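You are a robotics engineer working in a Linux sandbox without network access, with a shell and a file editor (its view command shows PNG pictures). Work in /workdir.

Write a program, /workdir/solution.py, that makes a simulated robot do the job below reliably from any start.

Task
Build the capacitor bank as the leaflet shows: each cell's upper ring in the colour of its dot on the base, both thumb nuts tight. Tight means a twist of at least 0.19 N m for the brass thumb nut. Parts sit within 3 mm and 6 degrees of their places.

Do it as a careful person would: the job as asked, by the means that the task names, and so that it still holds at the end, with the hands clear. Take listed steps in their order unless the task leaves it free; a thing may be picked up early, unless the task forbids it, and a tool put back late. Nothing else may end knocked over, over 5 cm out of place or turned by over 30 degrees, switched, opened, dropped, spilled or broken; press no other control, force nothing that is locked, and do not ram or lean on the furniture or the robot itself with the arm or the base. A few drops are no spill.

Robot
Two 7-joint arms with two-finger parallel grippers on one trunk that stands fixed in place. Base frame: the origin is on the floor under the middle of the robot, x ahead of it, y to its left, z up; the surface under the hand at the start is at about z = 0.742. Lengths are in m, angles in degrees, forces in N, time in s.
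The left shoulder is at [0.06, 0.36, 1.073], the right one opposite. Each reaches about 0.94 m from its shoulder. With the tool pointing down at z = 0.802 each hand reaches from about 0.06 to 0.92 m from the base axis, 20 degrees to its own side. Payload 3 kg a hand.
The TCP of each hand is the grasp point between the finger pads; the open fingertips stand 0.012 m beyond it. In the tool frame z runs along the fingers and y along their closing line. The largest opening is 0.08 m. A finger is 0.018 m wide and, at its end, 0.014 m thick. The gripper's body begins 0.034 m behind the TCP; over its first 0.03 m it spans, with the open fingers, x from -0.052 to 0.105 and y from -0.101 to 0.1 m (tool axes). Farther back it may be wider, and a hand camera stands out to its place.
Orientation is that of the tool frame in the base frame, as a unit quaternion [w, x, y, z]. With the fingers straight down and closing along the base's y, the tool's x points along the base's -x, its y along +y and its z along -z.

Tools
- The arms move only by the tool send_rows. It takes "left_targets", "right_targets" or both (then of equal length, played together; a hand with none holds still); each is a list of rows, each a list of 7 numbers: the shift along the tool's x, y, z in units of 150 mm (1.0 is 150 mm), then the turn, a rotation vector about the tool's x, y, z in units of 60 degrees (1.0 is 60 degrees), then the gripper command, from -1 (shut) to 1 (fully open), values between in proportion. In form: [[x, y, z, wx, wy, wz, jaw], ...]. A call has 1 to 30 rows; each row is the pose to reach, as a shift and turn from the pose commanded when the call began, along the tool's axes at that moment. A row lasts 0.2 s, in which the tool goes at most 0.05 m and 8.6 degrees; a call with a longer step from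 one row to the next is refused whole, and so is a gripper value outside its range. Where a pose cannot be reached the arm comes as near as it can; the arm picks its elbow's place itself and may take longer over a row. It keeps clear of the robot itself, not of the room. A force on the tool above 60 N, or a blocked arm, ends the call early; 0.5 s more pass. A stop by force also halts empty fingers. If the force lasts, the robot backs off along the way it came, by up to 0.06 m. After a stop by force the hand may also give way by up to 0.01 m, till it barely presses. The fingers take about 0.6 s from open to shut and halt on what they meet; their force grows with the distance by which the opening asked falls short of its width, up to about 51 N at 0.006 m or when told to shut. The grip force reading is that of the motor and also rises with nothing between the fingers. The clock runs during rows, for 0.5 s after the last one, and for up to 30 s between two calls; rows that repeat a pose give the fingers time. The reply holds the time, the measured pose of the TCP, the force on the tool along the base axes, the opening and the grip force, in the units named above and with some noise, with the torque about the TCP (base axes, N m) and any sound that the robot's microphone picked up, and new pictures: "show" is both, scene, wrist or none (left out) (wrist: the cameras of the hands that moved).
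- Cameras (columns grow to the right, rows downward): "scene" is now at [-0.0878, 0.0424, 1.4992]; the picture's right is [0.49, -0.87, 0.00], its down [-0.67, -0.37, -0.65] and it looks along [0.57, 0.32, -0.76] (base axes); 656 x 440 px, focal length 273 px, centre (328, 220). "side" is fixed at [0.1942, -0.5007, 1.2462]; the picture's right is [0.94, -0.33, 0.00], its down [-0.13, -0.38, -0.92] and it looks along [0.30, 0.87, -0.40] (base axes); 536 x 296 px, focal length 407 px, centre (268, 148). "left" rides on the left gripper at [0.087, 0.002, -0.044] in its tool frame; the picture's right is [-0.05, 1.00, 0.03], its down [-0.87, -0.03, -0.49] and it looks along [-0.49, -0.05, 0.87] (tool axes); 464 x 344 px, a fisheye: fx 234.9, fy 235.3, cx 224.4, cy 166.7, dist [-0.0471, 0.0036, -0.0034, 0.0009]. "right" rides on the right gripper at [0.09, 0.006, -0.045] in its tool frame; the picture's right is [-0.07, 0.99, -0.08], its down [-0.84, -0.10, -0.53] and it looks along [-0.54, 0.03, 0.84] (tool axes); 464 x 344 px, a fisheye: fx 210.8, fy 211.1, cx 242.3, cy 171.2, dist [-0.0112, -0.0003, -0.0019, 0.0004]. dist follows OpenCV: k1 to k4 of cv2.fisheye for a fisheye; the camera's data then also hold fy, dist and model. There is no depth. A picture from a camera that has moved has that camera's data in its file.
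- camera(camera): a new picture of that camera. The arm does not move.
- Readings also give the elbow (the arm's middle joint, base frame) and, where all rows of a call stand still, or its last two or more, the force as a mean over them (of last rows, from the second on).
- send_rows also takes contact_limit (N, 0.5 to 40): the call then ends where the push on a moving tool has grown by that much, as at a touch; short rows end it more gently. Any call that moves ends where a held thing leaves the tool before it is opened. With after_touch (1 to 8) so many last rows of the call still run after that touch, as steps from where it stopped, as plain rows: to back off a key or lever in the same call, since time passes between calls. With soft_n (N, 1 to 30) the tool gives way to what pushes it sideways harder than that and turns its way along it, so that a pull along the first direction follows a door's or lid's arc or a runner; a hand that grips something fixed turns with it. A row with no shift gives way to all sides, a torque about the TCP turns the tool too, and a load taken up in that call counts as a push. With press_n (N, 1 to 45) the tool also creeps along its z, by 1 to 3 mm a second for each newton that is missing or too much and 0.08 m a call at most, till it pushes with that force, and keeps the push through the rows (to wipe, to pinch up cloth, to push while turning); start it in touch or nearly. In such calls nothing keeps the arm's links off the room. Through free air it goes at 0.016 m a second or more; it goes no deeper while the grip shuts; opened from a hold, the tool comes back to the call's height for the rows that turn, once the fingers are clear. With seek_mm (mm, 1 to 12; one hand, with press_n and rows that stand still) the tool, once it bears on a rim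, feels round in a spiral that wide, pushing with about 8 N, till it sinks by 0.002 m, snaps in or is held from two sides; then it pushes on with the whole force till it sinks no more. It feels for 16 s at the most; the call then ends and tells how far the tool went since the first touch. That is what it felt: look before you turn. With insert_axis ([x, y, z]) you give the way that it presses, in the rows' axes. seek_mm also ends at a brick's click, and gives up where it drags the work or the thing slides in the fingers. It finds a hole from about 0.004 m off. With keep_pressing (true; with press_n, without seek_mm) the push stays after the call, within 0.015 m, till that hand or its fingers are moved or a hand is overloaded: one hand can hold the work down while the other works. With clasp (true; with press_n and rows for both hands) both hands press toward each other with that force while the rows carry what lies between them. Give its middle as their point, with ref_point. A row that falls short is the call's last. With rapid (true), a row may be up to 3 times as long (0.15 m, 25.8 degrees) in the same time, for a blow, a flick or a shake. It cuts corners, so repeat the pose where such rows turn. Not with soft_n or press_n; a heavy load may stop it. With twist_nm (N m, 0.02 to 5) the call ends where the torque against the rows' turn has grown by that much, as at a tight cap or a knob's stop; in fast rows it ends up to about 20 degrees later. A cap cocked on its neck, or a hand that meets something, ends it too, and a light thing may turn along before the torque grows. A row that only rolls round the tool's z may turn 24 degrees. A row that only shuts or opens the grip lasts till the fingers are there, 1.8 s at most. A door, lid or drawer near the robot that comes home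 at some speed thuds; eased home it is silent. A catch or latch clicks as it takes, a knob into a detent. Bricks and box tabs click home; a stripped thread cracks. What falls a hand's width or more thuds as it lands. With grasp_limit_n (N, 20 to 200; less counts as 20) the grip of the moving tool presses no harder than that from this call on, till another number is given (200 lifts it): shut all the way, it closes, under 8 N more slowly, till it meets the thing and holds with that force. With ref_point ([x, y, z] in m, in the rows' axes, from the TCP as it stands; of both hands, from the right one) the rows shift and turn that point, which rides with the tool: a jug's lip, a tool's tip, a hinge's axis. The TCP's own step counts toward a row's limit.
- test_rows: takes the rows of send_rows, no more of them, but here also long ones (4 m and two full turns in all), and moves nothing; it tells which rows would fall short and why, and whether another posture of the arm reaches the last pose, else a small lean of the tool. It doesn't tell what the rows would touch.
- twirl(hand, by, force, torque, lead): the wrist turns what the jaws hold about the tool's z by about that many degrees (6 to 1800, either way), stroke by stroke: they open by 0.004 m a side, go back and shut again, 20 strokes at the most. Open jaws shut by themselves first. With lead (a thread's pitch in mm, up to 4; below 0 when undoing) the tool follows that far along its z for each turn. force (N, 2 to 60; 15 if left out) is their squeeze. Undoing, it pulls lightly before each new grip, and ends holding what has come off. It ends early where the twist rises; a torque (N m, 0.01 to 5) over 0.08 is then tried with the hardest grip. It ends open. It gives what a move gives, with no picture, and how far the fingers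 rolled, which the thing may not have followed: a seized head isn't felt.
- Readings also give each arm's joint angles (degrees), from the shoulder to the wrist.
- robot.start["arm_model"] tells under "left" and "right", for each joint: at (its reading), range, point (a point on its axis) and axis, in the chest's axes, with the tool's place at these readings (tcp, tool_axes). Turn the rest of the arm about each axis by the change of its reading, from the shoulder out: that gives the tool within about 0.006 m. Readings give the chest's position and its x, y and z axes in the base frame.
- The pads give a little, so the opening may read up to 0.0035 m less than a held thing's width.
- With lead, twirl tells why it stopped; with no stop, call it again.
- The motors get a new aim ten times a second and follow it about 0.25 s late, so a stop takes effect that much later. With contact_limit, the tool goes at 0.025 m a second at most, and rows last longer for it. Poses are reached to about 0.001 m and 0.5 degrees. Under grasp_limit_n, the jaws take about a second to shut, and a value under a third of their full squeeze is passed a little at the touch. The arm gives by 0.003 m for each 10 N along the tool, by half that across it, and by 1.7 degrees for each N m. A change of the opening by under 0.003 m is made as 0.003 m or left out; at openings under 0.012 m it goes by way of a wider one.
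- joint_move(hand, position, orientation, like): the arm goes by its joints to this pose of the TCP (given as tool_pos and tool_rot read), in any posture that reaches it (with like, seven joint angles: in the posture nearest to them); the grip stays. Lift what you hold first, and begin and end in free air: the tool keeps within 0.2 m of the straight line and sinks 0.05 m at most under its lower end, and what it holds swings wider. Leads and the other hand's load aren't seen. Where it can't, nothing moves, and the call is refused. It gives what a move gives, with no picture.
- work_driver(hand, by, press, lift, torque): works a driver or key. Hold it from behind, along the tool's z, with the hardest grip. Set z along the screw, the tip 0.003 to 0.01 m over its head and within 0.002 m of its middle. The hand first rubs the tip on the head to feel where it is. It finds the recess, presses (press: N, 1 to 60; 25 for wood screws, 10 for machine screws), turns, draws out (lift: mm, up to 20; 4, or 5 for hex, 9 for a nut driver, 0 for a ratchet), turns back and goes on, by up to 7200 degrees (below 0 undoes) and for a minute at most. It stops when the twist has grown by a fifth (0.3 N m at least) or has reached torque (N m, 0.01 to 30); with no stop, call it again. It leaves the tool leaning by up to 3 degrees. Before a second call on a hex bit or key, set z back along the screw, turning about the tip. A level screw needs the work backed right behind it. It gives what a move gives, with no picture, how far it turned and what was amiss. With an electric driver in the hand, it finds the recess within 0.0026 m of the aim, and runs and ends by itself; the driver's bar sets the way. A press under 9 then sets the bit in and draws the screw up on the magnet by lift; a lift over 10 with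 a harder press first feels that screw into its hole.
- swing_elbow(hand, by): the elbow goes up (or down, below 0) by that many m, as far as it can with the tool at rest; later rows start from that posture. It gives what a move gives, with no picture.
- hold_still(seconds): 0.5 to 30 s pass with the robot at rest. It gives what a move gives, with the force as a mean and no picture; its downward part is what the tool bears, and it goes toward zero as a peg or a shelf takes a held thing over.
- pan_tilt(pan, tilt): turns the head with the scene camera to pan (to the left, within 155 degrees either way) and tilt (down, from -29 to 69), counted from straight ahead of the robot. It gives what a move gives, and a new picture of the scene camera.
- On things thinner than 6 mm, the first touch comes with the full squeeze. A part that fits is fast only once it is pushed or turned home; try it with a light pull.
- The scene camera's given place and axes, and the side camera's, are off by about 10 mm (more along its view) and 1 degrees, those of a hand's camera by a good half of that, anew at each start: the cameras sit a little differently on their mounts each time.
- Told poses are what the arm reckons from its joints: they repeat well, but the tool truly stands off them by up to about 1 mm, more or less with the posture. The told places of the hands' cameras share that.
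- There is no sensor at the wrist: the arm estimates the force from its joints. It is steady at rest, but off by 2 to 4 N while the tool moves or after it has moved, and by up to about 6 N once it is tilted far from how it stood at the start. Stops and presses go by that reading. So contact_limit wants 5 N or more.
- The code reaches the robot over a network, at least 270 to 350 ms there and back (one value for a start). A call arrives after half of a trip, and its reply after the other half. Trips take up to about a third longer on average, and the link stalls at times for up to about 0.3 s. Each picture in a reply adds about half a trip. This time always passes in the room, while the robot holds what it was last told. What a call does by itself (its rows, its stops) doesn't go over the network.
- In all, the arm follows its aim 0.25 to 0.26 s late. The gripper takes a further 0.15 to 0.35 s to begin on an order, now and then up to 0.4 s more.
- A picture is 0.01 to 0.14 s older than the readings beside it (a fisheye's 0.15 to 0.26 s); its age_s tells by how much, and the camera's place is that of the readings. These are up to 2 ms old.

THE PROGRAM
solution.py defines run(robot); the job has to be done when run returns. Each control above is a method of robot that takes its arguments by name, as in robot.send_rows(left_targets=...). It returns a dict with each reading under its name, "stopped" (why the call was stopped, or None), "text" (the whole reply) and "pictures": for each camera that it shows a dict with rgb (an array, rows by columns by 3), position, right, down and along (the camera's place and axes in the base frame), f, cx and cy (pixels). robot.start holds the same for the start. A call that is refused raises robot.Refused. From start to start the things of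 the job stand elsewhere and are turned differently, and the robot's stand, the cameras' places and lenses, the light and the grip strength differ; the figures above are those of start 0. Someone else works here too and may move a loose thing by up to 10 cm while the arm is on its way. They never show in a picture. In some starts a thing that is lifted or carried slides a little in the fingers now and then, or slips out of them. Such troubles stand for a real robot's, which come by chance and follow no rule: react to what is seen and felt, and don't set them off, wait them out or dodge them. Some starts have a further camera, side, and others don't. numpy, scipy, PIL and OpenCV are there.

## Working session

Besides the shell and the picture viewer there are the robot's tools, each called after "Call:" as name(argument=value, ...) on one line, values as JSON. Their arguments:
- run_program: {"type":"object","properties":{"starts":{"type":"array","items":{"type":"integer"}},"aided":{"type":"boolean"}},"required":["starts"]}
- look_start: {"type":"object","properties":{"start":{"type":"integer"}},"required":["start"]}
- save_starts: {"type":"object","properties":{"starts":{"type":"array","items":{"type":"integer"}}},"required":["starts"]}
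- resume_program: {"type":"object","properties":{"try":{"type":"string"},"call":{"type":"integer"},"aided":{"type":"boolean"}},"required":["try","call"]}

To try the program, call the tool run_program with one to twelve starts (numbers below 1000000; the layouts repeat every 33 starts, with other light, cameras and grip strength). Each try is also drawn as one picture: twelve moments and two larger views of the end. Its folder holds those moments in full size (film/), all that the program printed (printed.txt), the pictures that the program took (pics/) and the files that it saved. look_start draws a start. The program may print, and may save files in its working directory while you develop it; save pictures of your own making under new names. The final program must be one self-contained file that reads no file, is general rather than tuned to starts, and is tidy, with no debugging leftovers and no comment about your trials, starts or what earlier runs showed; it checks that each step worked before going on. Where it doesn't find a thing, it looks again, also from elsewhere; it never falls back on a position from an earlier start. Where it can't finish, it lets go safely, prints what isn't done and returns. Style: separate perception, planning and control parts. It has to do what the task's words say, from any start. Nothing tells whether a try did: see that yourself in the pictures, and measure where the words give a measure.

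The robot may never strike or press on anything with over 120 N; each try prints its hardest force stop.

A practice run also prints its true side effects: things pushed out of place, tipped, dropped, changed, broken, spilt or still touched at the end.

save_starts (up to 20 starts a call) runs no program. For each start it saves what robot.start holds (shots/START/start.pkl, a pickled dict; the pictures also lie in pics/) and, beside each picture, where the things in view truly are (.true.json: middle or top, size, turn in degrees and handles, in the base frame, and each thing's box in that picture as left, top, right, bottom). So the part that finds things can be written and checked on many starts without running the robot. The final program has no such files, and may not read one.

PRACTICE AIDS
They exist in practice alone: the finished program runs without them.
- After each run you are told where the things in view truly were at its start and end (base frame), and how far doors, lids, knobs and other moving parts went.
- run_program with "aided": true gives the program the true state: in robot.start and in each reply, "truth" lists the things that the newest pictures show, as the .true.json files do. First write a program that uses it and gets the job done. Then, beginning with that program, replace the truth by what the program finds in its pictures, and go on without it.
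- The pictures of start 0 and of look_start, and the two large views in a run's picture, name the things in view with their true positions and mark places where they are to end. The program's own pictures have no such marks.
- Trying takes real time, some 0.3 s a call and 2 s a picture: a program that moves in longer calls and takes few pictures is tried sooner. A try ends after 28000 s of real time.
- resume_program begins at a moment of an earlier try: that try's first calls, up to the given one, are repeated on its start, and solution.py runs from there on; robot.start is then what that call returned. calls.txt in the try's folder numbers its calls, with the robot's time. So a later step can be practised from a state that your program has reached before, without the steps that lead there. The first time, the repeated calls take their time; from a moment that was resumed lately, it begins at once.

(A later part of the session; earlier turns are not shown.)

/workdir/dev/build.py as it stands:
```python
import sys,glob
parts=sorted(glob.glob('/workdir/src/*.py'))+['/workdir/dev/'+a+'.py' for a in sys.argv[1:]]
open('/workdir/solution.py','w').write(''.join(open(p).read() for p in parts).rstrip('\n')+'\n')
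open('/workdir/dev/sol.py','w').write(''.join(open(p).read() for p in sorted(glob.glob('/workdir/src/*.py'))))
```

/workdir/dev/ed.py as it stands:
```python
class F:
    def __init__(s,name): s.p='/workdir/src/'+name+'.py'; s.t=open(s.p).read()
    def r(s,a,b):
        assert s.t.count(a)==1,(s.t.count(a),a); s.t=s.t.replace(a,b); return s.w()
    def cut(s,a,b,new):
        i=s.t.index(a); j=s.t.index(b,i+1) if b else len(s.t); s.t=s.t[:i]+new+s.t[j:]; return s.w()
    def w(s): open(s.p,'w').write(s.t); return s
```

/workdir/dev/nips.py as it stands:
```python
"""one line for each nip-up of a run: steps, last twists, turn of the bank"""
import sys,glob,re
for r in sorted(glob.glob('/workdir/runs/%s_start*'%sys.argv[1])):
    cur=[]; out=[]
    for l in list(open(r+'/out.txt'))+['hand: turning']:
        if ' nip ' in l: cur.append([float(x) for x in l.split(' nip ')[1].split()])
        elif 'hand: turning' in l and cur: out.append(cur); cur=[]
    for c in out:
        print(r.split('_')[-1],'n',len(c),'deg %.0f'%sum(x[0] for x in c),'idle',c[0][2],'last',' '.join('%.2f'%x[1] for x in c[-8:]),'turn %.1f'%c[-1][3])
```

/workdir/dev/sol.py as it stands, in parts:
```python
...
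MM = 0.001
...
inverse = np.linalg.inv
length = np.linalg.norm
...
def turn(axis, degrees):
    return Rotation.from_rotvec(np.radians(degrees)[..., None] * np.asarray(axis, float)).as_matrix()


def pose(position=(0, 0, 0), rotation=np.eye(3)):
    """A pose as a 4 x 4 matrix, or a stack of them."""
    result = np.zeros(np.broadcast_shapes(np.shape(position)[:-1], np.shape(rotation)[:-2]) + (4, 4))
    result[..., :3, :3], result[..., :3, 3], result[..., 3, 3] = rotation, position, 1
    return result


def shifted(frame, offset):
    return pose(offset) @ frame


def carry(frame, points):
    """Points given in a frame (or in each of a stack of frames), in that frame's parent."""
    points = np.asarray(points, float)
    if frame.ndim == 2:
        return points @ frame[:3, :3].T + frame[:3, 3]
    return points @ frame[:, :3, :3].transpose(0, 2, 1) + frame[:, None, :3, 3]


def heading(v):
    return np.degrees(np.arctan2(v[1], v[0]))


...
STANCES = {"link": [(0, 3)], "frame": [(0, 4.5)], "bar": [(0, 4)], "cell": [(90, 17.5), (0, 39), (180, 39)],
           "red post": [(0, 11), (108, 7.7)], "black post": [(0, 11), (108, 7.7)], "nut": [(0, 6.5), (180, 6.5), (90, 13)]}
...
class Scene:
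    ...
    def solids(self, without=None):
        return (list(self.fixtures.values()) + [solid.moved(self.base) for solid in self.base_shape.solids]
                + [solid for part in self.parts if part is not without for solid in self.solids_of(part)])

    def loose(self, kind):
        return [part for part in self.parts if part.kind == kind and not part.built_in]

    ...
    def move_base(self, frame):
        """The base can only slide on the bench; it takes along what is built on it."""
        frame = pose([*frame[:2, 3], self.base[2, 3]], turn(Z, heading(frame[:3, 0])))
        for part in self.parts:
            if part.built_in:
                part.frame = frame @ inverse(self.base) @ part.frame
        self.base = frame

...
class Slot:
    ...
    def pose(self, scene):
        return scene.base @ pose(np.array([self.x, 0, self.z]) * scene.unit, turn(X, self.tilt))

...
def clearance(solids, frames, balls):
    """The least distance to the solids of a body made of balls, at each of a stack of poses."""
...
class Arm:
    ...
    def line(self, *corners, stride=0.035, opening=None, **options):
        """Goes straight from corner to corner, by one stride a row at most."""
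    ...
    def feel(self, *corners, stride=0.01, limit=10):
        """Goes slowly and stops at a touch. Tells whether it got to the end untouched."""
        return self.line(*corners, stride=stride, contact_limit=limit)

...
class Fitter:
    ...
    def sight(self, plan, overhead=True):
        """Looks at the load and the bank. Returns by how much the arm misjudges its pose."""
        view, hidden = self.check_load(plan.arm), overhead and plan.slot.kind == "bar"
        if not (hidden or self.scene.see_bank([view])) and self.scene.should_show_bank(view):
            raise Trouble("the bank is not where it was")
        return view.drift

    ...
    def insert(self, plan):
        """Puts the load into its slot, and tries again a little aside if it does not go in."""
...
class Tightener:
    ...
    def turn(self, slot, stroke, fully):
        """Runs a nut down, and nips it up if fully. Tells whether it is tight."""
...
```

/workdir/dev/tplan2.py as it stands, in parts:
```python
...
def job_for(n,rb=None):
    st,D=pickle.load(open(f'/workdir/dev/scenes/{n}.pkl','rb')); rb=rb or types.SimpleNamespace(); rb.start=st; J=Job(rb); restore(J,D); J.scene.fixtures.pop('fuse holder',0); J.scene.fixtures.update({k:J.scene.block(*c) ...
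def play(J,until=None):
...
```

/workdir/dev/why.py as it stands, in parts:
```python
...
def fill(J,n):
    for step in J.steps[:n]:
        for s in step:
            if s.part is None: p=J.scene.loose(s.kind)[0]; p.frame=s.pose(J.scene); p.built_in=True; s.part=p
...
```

```bash
cd /workdir; cat src/c_view.py src/d_fit.py src/d_gcal.py src/f_kin.py
```

```text
# ======================================================================================
# Perception: cameras
# ======================================================================================

GAMMA = 2.2


def ramp(values, start, end):
    return np.clip((values - start) / (end - start), 0, 1)


def sample(image, pixels, method=cv2.INTER_LINEAR):
    flat = np.asarray(pixels, np.float32).reshape(-1, pixels.shape[-2], 2)
    return cv2.remap(image, flat, None, method).reshape(pixels.shape[:-1] + image.shape[2:])


class View:
    """A picture of a hand's fisheye camera, with the place from which it was taken."""

    def __init__(self, picture, eye, opening):
        axes = np.array([picture[k] for k in ("right", "down", "along")], float).T
        self.told = pose(picture["position"], Rotation.from_matrix(axes).as_matrix())
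        self.eye, self.opening = eye, opening
        self.drift = np.eye(4)  # by how much the arm misjudges its pose, where the picture tells that
        self.rgb = self.balanced(picture["rgb"].astype(np.float32))
        self.light = cv2.GaussianBlur(self.rgb ** GAMMA, (0, 0), 0.6)

    @staticmethod
    def balanced(rgb):
        """Takes the colour cast out: most of what lies under the camera is grey or white."""
        pixels = rgb[:230:3, 70:-70:3].reshape(-1, 3)
        pixels = pixels[(pixels.min(1) > 25) & (pixels.max(1) < 245)]
        if len(pixels) < 100:
            return rgb
        tint = np.log(pixels) - np.log(pixels).mean(1, keepdims=True)
        cast = np.median(tint, axis=0)
        for width in (0.2, 0.1):
            cast = np.average(tint, 0, np.exp(-((tint - cast) ** 2).sum(1) / width ** 2) + 1e-9)
        return rgb * np.exp(-cast).astype(np.float32)

    @cached_property
    def paints(self):
        """For each pixel, how much it looks like each of the PAINTS (0 to 255)."""
        hue, depth, value = cv2.split(cv2.cvtColor(self.light ** (1 / GAMMA), cv2.COLOR_RGB2HSV))
        hue, depth = (hue + 60) % 360 - 60, depth * ramp(value, 0, 25)
        value = value / np.median(value[:230, 70:-70])
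        glare = 0.35 * ramp(value, 1.3, 1.8) * ramp(hue, 5, 15) * ramp(hue, 80, 65) * ramp(depth, 0.05, 0.12)
        sheen = 0.2 * ramp(value, 2.2, 1.5) * ramp(depth, 0.2, 0.1)
        maps = [ramp(hue, 203, 215) * ramp(hue, 255, 240) * ramp(depth, 0.25, 0.5),
                ramp(hue, -30, -15) * ramp(hue, 20, 12) * ramp(depth, 0.15, 0.45),
                np.maximum(ramp(hue, 10, 17) * ramp(hue, 38, 28) * ramp(depth, 0.4, 0.7), glare),
                np.maximum(ramp(hue, 26, 35) * ramp(hue, 64, 50) * ramp(depth, 0.15, 0.6), glare),
                np.maximum(ramp(value, 0.95, 0.45) * ramp(depth, 0.75, 0.45), sheen),
                ramp(value, 1.2, 0.4) * ramp(depth, 0.4, 0.2),
                ramp(value, 0.8, 1.5) * ramp(depth, 0.3, 0.15)]
        return (255 * np.dstack(maps)).astype(np.uint8)

    def paint_at(self, points, paint):
        """How much the points look like a paint (an index, or one for each point), and which are in sight."""
        column, row = np.moveaxis(np.clip(np.rint(self.project(points)), 0, self.eye.size - 1).astype(int), -1, 0)
        return self.paints[row, column, paint] / 255, self.eye.free_sight(round(self.opening, 2))[row, column]

    @property
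    def frame(self):
        return self.drift @ self.told @ self.eye.correction

    @property
    def place(self):
        return self.frame[:3, 3]

    @property
    def tool(self):
        return self.drift @ self.told @ inverse(self.eye.told_mount)

    def project(self, points):
        return self.eye.project(carry(inverse(self.frame), points))

    def colours(self, points):
        return sample(self.rgb, self.project(points))

    def shows(self, points, solids=()):
        """Which points lie in the picture and are hidden neither by the hand nor by the solids."""
        seen = self.eye.shows(carry(inverse(self.tool), points), self.opening)
        for solid in solids:
            seen &= ~solid.hides(self.place, points)
        return seen


class Eye:
    """A hand camera's lens and its mount on the tool, which calibrate() corrects."""

    def __init__(self, picture, tool):
        self.focal = np.array([picture["f"], picture["fy"]])
        self.centre = np.array([picture["cx"], picture["cy"]])
        self.bend = np.r_[np.asarray(picture["dist"])[::-1], 1.0]
        self.size = np.array(picture["rgb"].shape[1::-1])
        self.correction = np.eye(4)
        self.told_mount = inverse(tool) @ View(picture, self, MAX_OPENING).told

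    @property
    def mount(self):
        return self.told_mount @ self.correction

    def project(self, points):
        radius = np.sqrt(points[..., :1] ** 2 + points[..., 1:2] ** 2) + 1e-12
        angle = np.minimum(np.arctan2(radius, points[..., 2:]), 1.5)
        return points[..., :2] * (angle * np.polyval(self.bend, angle ** 2) / radius) * self.focal + self.centre

    def rays(self, pixels):
        flat = (np.asarray(pixels, float) - self.centre) / self.focal
        angle = radius = length(flat, axis=-1, keepdims=True) + 1e-12
        for _ in range(8):
            angle = radius / np.polyval(self.bend, angle ** 2)
        return np.concatenate([flat / radius * np.sin(angle), np.cos(angle)], axis=-1)

    def shows(self, points, opening):
        """Which points, given in the tool's frame, can be seen past the palm and the fingers."""
        local = carry(inverse(self.mount), points)
        pixels = self.project(local)
        seen = ((pixels > 4) & (pixels < self.size - 5)).all(-1) & (angle_between(local, Z) < 59)
        for solid in sight_blockers(opening):
            seen &= ~solid.hides(self.mount[:3, 3], points)
        return seen

    @lru_cache(maxsize=None)
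    def free_sight(self, opening):
        """Which pixels look past the hand."""
        pixels = lattice(np.arange(0.5, self.size[1], 2), np.arange(0.5, self.size[0], 2))[..., ::-1]
        return np.kron(self.shows(carry(self.mount, self.rays(pixels)), opening), np.ones((2, 2), bool))


def level_map(view, frame, x_range, y_range, step):
    """The picture redrawn on the x-y plane of a frame: the grid's points and their colours."""
    points = carry(frame, lattice(np.arange(*x_range, step), np.arange(*y_range, step), [0.0])[:, :, 0])
    return points, view.colours(points)


def peaks(score, size, least, count):
    """Indices of the highest local maxima, best first."""
    found = np.argwhere((score == ndimage.maximum_filter(score, size)) & (score > least))
    return found[np.argsort(-score[tuple(found.T)])][:count]


# ======================================================================================
# Perception: fitting a shape to the edges in pictures
# ======================================================================================

@dataclass
class Match:
    """A shape's edge samples in one view, with the nearest edges of the picture."""
    points: np.ndarray
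    across: np.ndarray
    found: np.ndarray
    trust: np.ndarray
    outline: np.ndarray


def match_edges(view, shape, into_camera, reach, screens):
    """Looks for the picture's edges up to reach pixels beside those of the shape."""
    edges, outline = shape.facing(inverse(into_camera)[:3, 3])
    seen = view.shows(carry(view.frame @ into_camera, edges[:, 0]), screens)
    edges, outline = edges[seen], outline[seen]
    if len(edges) < 5:
        return None
    pixels = view.eye.project(carry(into_camera, edges[:, 0]))
    along = unit(view.eye.project(carry(into_camera, edges[:, 0] + 0.1 * MM * edges[:, 1])) - pixels)
    across, offsets = along @ [[0, 1], [-1, 0]], np.arange(-reach - 1, reach + 1.1, 0.5)
    lines = pixels[:, None] + offsets[:, None] * across[:, None]
    beside = [sample(view.light, lines + side * along[:, None], cv2.INTER_LANCZOS4) for side in (-0.8, 0.8)]
    light, askew = np.mean(beside, 0), length(beside[1] - beside[0], axis=-1)[:, 2:-2] / 1.6
    slope, colours = length(light[:, 2:] - light[:, :-2], axis=-1), np.maximum(light, 0) ** (1 / GAMMA)
    before, here, after = slope[:, :-2], slope[:, 1:-1], slope[:, 2:]
    offsets = offsets[2:-2] + 0.25 * (after - before) / np.maximum(2 * here - before - after, 1e-6)
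    contrast = length(colours[:, 3:-1] - colours[:, 1:-3], axis=-1) / (3 + 0.035 * colours[:, 2:-2].mean(-1))
    contrast *= ((here >= before) & (here > after)) * ramp(askew / (here + 1e-6), 0.9, 0.4)
    best = np.arange(len(edges)), np.argmax(contrast / (1.5 + contrast) / (1 + 2 * (offsets / reach) ** 2), axis=1)
    found = (pixels * across).sum(1) + np.clip(offsets[best], -reach - 1, reach + 1)
    return Match(edges[:, 0], across, found, contrast[best] ** 3 / (1 + contrast[best] ** 3), outline)


def align(shape, views, into_cameras, spread, reaches, screens=()):
    """Finds the values for which the shape's edges fall on those of the pictures.

    into_cameras maps values to the shape's pose in each camera; the values are expected within about
    spread of zero. Returns them, their covariance, and the share of the outline that is borne out.
    """
    values, covariance, support = np.zeros(len(spread)), np.diag(spread ** 2), 0.0
    for reach in reaches:
        matches = [match_edges(view, shape, frame, reach, screens) for view, frame in zip(views, into_cameras(values))]
        if not any(matches):
            return values, covariance, 0.0

        def misses(trial):
            return np.concatenate([(view.eye.project(carry(frame, match.points)) * match.across).sum(1) - match.found
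                                   for view, frame, match in zip(views, into_cameras(trial), matches) if match])

        trust = np.concatenate([match.trust for match in matches if match])
        worth = np.concatenate([np.where(match.outline, 1.0, 0.6) for match in matches if match])
        miss = left = misses(values)
        slopes = np.stack([misses(values + step) - miss for step in np.diag(spread) * 1e-3], 1) * 1e3
        for tolerance in (0.6, 0.4, 0.3, 0.25, 0.25):
            weighted = slopes.T * (2 * trust * worth / (1 + (left / (tolerance * reach)) ** 2) ** 1.5)
            doubt = inverse(weighted @ slopes + np.eye(len(spread)))
            step = -doubt @ (weighted @ miss + values / spread)
            left = miss + slopes @ step
        values, covariance = values + step * spread, doubt * np.outer(spread, spread)
        support = worth @ (trust / (1 + (left / 1.1) ** 6)) / max(worth.sum(), shape.quorum)
    return values, covariance, support


def nudged(frame, values, pivot):
    """The frame, shifted along and turned about the axes of a pivot frame by six values."""
    return pivot @ pose(values[:3], turn(values[3:6], 1)) @ inverse(pivot) @ frame


COARSE, FINE = (9, 7, 5, 4, 3, 2, 2), (4, 3, 2, 2)
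LEVEL = np.array([5 * MM, 5 * MM, 0.3 * MM, 0.05, 0.05, 5])
FREE = np.array([5 * MM, 5 * MM, 3 * MM, 5, 5, 5])
SEATED = np.array([MM, MM, 0.03 * MM, 0.02, 0.02, 1])
UPRIGHT = np.array([0.1 * MM, 0.1 * MM, 2 * MM, 0.2, 0.2, 0.01])
GRIPPED = np.array([0.08 * MM, 0.2 * MM, 0.08 * MM, 0.2, 0.3, 0.2])
DRIFT = np.array([2 * MM, 2 * MM, 0.5 * MM, 0.05, 0.05, 1.6])


def fit(shape, guess, views, spread=LEVEL, reaches=FINE, screens=(), pivot=None):
    """The shape's pose near a guess, and how well the pictures bear it out (0 to 1)."""
    pivot = pose(guess[:3, 3]) if pivot is None else pivot
    cameras = inverse(np.array([view.frame for view in views]))
    values, _, support = align(shape, views, lambda v: cameras @ nudged(guess, v, pivot), spread, reaches, screens)
    return nudged(guess, values, pivot), support


def best_fit(shape, guesses, *how, enough):
    """Fits from one guess after another till one is borne out well enough. Returns the best pose and its support."""
    best = guesses[0], 0.0
    for guess in guesses:
        best = max(best, fit(shape, guess, *how), key=itemgetter(1))
        if best[1] > enough:
            break
    return best


# ======================================================================================
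# Perception: the base's dots, and the calibration of the cameras on them
# ======================================================================================

def spot_strength(image, radius):
    """How far each pixel stands out over all of a ring around it."""
    image = cv2.GaussianBlur(image, (0, 0), radius / 5)
    ring = np.rint(radius * np.array([turn(Z, a)[:2, 0] for a in range(0, 360, 45)])).astype(int)
    return np.min([image - np.roll(image, offset, (0, 1)) for offset in ring], axis=0)


def find_base(view, centre, reach):
    """The frame and the scale of a base whose six dots show near a point, or None."""
    points, colours = level_map(view, pose(centre), (-reach, reach), (-reach, reach), MM)
    logs = np.log(colours + 8)
    red, dark = spot_strength(logs[..., 0] - logs[..., 1], 6), spot_strength(-logs[..., 0], 6)
    reds = peaks(red, 9, 0.1, 40)
    red, dark = ndimage.maximum_filter(red, 5), ndimage.maximum_filter(dark, 5)
    best, row = 0.07, None
    for one, five in itertools.permutations(reds, 2):
        cells = np.rint(one + (five - one) * np.arange(6)[:, None] / 4).astype(int)
        if 0.8 < length(five - one) / (4 * PITCH) < 1.22 and 0 <= cells.min() and cells.max() < len(red):
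            score = np.sort(np.r_[red[tuple(cells[::2].T)], dark[tuple(cells[1::2].T)]])[:2].mean()
            if score > best:
                best, row = score, points[tuple(cells.T)]
    if row is None:
        return None
    scale, rotation = length(row[5] - row[0]) / (5 * PITCH * MM), turn(Z, heading(row[5] - row[0]))
    return pose(row.mean(0) - rotation @ DOTS.mean(0) * scale * MM, rotation), scale


def resized(frame, factor):
    return frame @ np.diag([factor, factor, factor, 1.0])


def locate_dots(view, centre):
    """The pixels at the middles of the six dots, or None."""
    found = find_base(view, centre, 0.2)
    if found is None:
        return None
    frame, support = fit(with_dots(Shape(spacing=1.2)), resized(*found), [view], FREE, (2, 2, 2))
    return view.project(carry(frame, DOTS * MM)) if support > 0.6 else None


def dot_pixels(eye, tools, base, values):
    """Where the dots appear from each tool pose.

    The values change the base (shift, heading, size) and the camera's mount (shift, turn).
    """
    base = resized(nudged(base, np.r_[values[:3], 0, 0, values[3]], pose(base[:3, 3])), 1 + values[4])
    cameras = tools @ eye.told_mount @ pose(values[5:8], turn(values[8:], 1))
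    return eye.project(carry(inverse(cameras) @ base, DOTS * MM))


CALIBRATION_SPREAD = np.array([0.1, 0.1, 0.05, 20, 0.2, 0.01, 0.01, 0.02, 1.5, 1.5, 1.5])


def dot_weights(eye, tools, base):
    """For each view, what turns its misses into independent ones: the told tool pose is a little off, too."""
    wobbles = [pose(step[:3], turn(step[3:], 1)) for step in np.diag([0.25 * MM] * 3 + [0.04] * 3)]
    still = dot_pixels(eye, tools, base, np.zeros(11))
    slopes = np.stack([dot_pixels(eye, tools @ wobble, base, np.zeros(11)) - still for wobble in wobbles], -1)
    slopes = slopes.reshape(len(tools), 12, 6)
    return inverse(np.linalg.cholesky(0.08 ** 2 * np.eye(12) + slopes @ slopes.transpose(0, 2, 1)))


def most_telling(eye, tools, base, count):
    """Indices of those tool poses from which the dots pin the camera's mount down best."""
    slopes = np.stack([dot_pixels(eye, tools, base, step) - dot_pixels(eye, tools, base, 0 * step)
                       for step in np.diag(CALIBRATION_SPREAD) * 1e-4], axis=-1).reshape(len(tools), 12, 11) * 1e4
    slopes = dot_weights(eye, tools, base) @ slopes
    gains = slopes.transpose(0, 2, 1) @ slopes
    matter = (CALIBRATION_SPREAD * [0, 0, 1, 0.002, 0.15, 1, 1, 1, 0.002, 0.002, 0.002]) ** 2
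    known, chosen = np.eye(11), []
    for _ in range(min(count, len(tools))):
        doubt = np.einsum("nii,i->n", inverse(known + gains), matter)
        doubt[chosen] = np.inf
        chosen.append(int(np.argmin(doubt)))
        known = known + gains[chosen[-1]]
    return chosen


def calibrate(eye, views, base, scale, base_known):
    """Corrects the camera's mount from views of the dots. Returns the base's frame and scale, or None."""
    seen = [(view.tool, locate_dots(view, base[:3, 3])) for view in views]
    seen, sized = [pair for pair in seen if pair[1] is not None], resized(base, scale)
    spread = CALIBRATION_SPREAD.copy()
    if base_known:
        spread[2], spread[4] = MM, 0.002
    while len(seen) >= 7:
        tools, pixels = map(np.array, zip(*seen))
        weights = dot_weights(eye, tools, sized)

        def misses(values):
            return (weights @ (dot_pixels(eye, tools, sized, values) - pixels).reshape(-1, 12, 1))[..., 0]

        values = least_squares(lambda v: np.r_[misses(v * spread).ravel(), v], np.zeros(11), method="lm").x * spread
        worst = np.sqrt((misses(values) ** 2).mean(1))
        if worst.max() < 3:
            eye.correction = pose(values[5:8], turn(values[8:], 1))
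            return pose(base[:3, 3] + values[:3], turn(Z, values[3]) @ base[:3, :3]), scale * (1 + values[4])
        del seen[int(np.argmax(worst))]
    return None


# ======================================================================================
# Planning: reach and clearance
# ======================================================================================

# Nearer than this to the ends of its joints' ranges, the arm would swing its elbow out.
JOINT_MARGINS = np.array([(2, -2), (2, -2), (2, -2), (22, -6), (2, -2), (2, -2), (6, -6)])


class Kinematics:
    """One arm's joints. All methods take stacks of joint vectors or poses."""

    def __init__(self, model, chest):
        self.rest = np.radians(model["at"])
        self.low, self.high = np.radians(np.array(model["range"]) + JOINT_MARGINS).T
        self.points, self.axes = np.array(model["point"]) + chest, unit(np.array(model["axis"]))
        self.tool = pose(np.array(model["tcp"]) + chest, Rotation.from_matrix(np.array(model["tool_axes"]).T).as_matrix())
        self.shoulder, self.sense = self.points[0], np.sign(self.axes[0, 2])
        self.wrist = carry(inverse(self.tool), self.points[5])
        self.span = length(self.forward(self.low[None])[1][0, 5] - self.shoulder)

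    def forward(self, joints):
        """The tool's poses, and a point and the direction of each joint's axis."""
        frames, points, axes = np.tile(np.eye(4), (len(joints), 1, 1)), [], []
        for point, axis, change in zip(self.points, self.axes, (joints - self.rest).T[:, :, None, None]):
            points.append(frames[:, :3, :3] @ point + frames[:, :3, 3])
            axes.append(frames[:, :3, :3] @ axis)
            cross = np.cross(np.eye(3), axis)
            frames[:, :3, :3] = frames[:, :3, :3] @ (np.eye(3) + np.sin(change) * cross + (1 - np.cos(change)) * (cross @ cross))
            frames[:, :3, 3] = points[-1] - frames[:, :3, :3] @ point
        return frames @ self.tool, np.stack(points, 1), np.stack(axes, 1)

    def plain_posture(self, tools):
        """Elbow up, the arm pointing at the tool and the wrist turned to suit it."""
        bearing = np.arctan2(*(tools[:, :2, 3] - self.shoulder[:2]).T[::-1])
        upright = tools[:, :3, :3] @ TOOL_DOWN
        yaw = np.arctan2(upright[:, 1, 0] - upright[:, 0, 1], upright[:, 0, 0] + upright[:, 1, 1])
        middle = (self.low[6] + self.high[6]) / 2
        joints = np.tile(np.radians([0, 30, 0, 110, 0, 40, 0]), (len(tools), 1))
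        joints[:, 0] = self.sense * bearing
        joints[:, 6] = (self.sense * (bearing - yaw) - middle + np.pi) % (2 * np.pi) - np.pi + middle
        return joints

    def shortfall(self, tools):
        """By how much the stretched arm is too short for each tool pose, however the wrist is turned."""
        shoulder = carry(inverse(tools), [self.shoulder])[:, 0]
        return np.hypot(length(shoulder[:, :2], axis=1) - length(self.wrist[:2]), shoulder[:, 2] - self.wrist[2]) - self.span

    def solve(self, tools, seed=None, rounds=60):
        """Joint vectors for the tool poses, and which of them reach their pose."""
        joints = self.plain_posture(tools) if seed is None else np.broadcast_to(seed, (len(tools), 7))
        joints, within = np.clip(joints, self.low, self.high), self.shortfall(tools) < 0
        busy = np.flatnonzero(within)
        for _ in range(rounds):
            if not len(busy):
                break
            now, points, axes = self.forward(joints[busy])
            swing = Rotation.from_matrix(tools[busy, :3, :3] @ now[:, :3, :3].transpose(0, 2, 1)).as_rotvec()
            error = np.c_[tools[busy, :3, 3] - now[:, :3, 3], 0.3 * swing]
            slopes = np.concatenate([np.cross(axes, now[:, None, :3, 3] - points), 0.3 * axes], axis=2)
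            room = np.minimum(joints[busy] - self.low, self.high - joints[busy])
            eased = slopes * np.clip(room / 0.35, 0.05, 1)[..., None]
            step = (eased @ np.linalg.solve(slopes.transpose(0, 2, 1) @ eased + 1e-5 * np.eye(6), error[..., None]))[..., 0]
            step /= np.maximum(1, np.abs(step).max(1, keepdims=True) / 0.25)
            joints[busy] = np.clip(joints[busy] + step, self.low, self.high)
            busy = busy[length(error, axis=1) > 0.2 * MM]
        return joints, within & ~np.isin(np.arange(len(tools)), busy)

    def spare(self, joints):
        """Degrees left to the nearest joint limit."""
        return np.degrees(np.minimum(joints - self.low, self.high - joints).min(-1))

    def link_balls(self, joints):
        """The arm from elbow to wrist as balls: their centres for each joint vector, and radii."""
        tools, points, axes = self.forward(joints)
        elbow, wrist, head, along = points[:, 3], points[:, 5], points[:, 6], tools[:, :3, 2]
        head = head + along * np.sum((wrist - head) * along, axis=1, keepdims=True)
        forearm = wrist + axes[:, 4] * np.sum((elbow - wrist) * axes[:, 4], axis=1, keepdims=True)
        bulge = 0.075 * self.sense * axes[:, 5]
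        balls = [(head - 0.035 * along, 0.05), (head, 0.05), (wrist, 0.058), (wrist + bulge / 2, 0.058),
                 (elbow + 0.05 * axes[:, 3], 0.07), (elbow - 0.05 * axes[:, 3], 0.07), (points[:, 2], 0.07)]
        balls += [(wrist + share * (forearm - wrist), 0.062) for share in (0.55, 0.7, 0.85)]
        balls += [(wrist + share * (forearm - wrist) + (1 - share) * bulge, 0.055) for share in (0, 0.14, 0.28, 0.42)]
        return np.stack([centre for centre, _ in balls], 1), np.array([radius for _, radius in balls])


AMPLE = 0.04


def ball_clearance(solids, centres, radii):
    """For each set of balls, its least distance to the solids, capped at AMPLE."""
    least = np.full(len(centres), AMPLE)
    for solid in solids:
        least = np.minimum(least, (solid.distance(centres) - radii).min(1))
    return least


def clearance(solids, frames, balls):
    """The least distance to the solids of a body made of balls, at each of a stack of poses."""
    least = np.full(len(frames), AMPLE)
    _, groups = np.unique(np.floor(balls[:, :3] / 0.04), axis=0, return_inverse=True)
    clusters = [balls[groups.ravel() == k] for k in range(groups.max() + 1)]
    middles = np.array([cluster[:, :3].mean(0) for cluster in clusters])
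    radii = np.array([(length(c[:, :3] - m, axis=1) + c[:, 3]).max() for c, m in zip(clusters, middles)])
    middles = carry(frames, middles)
    for solid in solids:
        bounds = solid.distance(middles) - radii
        for k in np.flatnonzero((bounds < least[:, None]).any(0)):
            near = np.flatnonzero((bounds[:, k] < least) & (least > -5 * MM))
            if len(near):
                exact = solid.distance(carry(frames[near], clusters[k][:, :3])) - clusters[k][:, 3]
                least[near] = np.minimum(least[near], exact.min(1))
    return least
```

```bash
cd /workdir; export OMP_NUM_THREADS=1 OPENBLAS_NUM_THREADS=1; cp -r src v/src_022
cat > /tmp/e.py <<'E'
import sys; sys.path.insert(0,'/workdir/dev')
from ed import F
F('j_job').r('''        start = plan.arm.tool
        plan.arm.feel(shifted(plan.arm.asked, way), stride=3 * MM, limit=20)
        self.scene.move_base(shifted(self.scene.base, (plan.arm.tool - start)[:3, 3]))
        self.sight(plan)
''','''        for _ in range(4):  # the force counts only at rest: a stretched arm that moves reads pushes that are not there
            start = plan.arm.tool
            plan.arm.line(shifted(plan.arm.asked, way / 4), stride=1.5 * MM)
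            self.scene.move_base(shifted(self.scene.base, (plan.arm.tool - start)[:3, 3]))
            self.sight(plan)
            if plan.arm.stopped or length(plan.arm.force) > 25:
                return
''')
E
python3 /tmp/e.py; python3 dev/build.py rec
cat > dev/fallen.py <<'E'
"""fallen.py layouts: can posts that lie / nuts that are flipped be built in?"""
from why import *
rng=np.random.default_rng(1)
for n in sys.argv[1:]:
  for kind,stance,step in (('red post',1,4),('black post',1,4),('nut',1,6),('nut',2,6)):
    for rep in range(2):
        J=job_for(n); fill(J,step); S=J.scene; p=S.loose(kind)[0]; tilt,h=STANCES[kind][stance]
        for _ in range(100):
            f=S.mat@pose([rng.uniform(-.1,.35),rng.uniform(-.17,.1),h*S.unit],turn(Z,rng.uniform(0,360))@turn(X,tilt))
            if clearance([s for s in S.solids(p) if s is not S.fixtures['bench']],f[None],S.shapes[kind].balls)[0]>.012: break
        p.frame=f; t=time.time(); print(n,kind,tilt,carry(inverse(S.base),f[:3,3])*1e3,round(heading(f[:3,2])),play(J,step+1),'%ds'%(time.time()-t),flush=True)
E
cd dev; (python3 fallen.py 1 5 > /tmp/a.txt &  python3 fallen.py 14 18 > /tmp/b.txt; wait); cat /tmp/a.txt /tmp/b.txt
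```

```text
1 red post 108 [112.1  68.3  -6. ] -143 **no red post can be brought into its place 3s
1 red post 108 [ 311.8 -100.4   -6. ] -42 **no red post can be brought into its place 3s
1 black post 108 [  89.9 -152.5   -6. ] -49 **no black post can be brought into its place 3s
1 black post 108 [315.6  11.1  -6. ] 0 **no black post can be brought into its place 3s
1 nut 180 [  10.3 -146.8   -7.1] 155 **no nut can be brought into its place 2s
1 nut 180 [ 118.1 -156.9   -7.1] 30 **no nut can be brought into its place 2s
1 nut 90 [ 152.  -117.4   -0.9] 108 **no nut can be brought into its place 4s
1 nut 90 [ -27.8 -168.9   -0.9] 113 **no nut can be brought into its place 4s
5 red post 108 [-68.1 -84.6  -6.2] -75 **no red post can be brought into its place 4s
5 red post 108 [-144.7  -97.5   -6.2] -37 **no red post can be brought into its place 4s
5 black post 108 [ 287.3 -207.    -6.2] -97 **no black post can be brought into its place 4s
5 black post 108 [-115.5 -105.8   -6.2] 86 **no black post can be brought into its place 4s
5 nut 180 [ 24.2 -86.6  -7.3] -57 **no nut can be brought into its place 2s
5 nut 180 [-103.  -124.    -7.3] -87 **no nut can be brought into its place 2s
5 nut 90 [  -6.6 -116.7   -1. ] 19 **no nut can be brought into its place 4s
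5 nut 90 [310.3 -64.9  -1. ] 96 **no nut can be brought into its place 4sTraceback (most recent call last):
  File "/workdir/dev/fallen.py", line 7, in <module>
    J=job_for(n); fill(J,step); S=J.scene; p=S.loose(kind)[0]; tilt,h=STANCES[kind][stance]
                  ~~~~^^^^^^^^
  File "/workdir/dev/why.py", line 7, in fill
    if s.part is None: p=J.scene.loose(s.kind)[0]; p.frame=s.pose(J.scene); p.built_in=True; s.part=p
                         ~~~~~~~~~~~~~~~~~~~~~^^^
IndexError: list index out of range
```

```bash
cd /workdir; export OMP_NUM_THREADS=1 OPENBLAS_NUM_THREADS=1
cd dev; timeout 550 python3 mock.py 28 0 1 | tail -32
```

```text
left hand: link to lower link 2
left hand: link to lower link 3
right hand: link to a free spot
left hand: link to lower link 1
left hand: frame to cell frame
left hand: cell to cell 5
left hand: cell to cell 1
left hand: cell to a free spot
left hand: cell to cell 3
left hand: cell to cell 2
left hand: cell to cell 4
left hand: cell to cell 6
right hand: link to upper link 2
right hand: link to a free spot
left hand: link to upper link 1
right hand: black post to black post
right hand: red post to red post
left hand: bar to clamp bar
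right hand: nut to right thumb nut
right hand: nut to a free spot
left hand: nut to left thumb nut
right hand: turning the right thumb nut
left hand: turning the left thumb nut
right hand: turning the right thumb nut
the bank is built
620 calls 1152 s
```

```bash
cd /workdir; ls runs | tail -4; grep -n "a stretched arm" solution.py; tail -5 solution.py
```

```text
022_start61
022_start68
022_start69
022_start70
2118:        for _ in range(4):  # the force counts only at rest: a stretched arm that moves reads pushes that are not there
            try: _run(_Rec(robot))
            except Exception: _tb.print_exc(file=f)
            print('cpu', round(_time.process_time(), 1))
    finally: _pk.dump(LOG, open('log.pkl', 'wb')); _pk.dump(TRACE, open('trace.pkl', 'wb'))
    print(''.join(open('out.txt').readlines()[-2:])[-250:])
```

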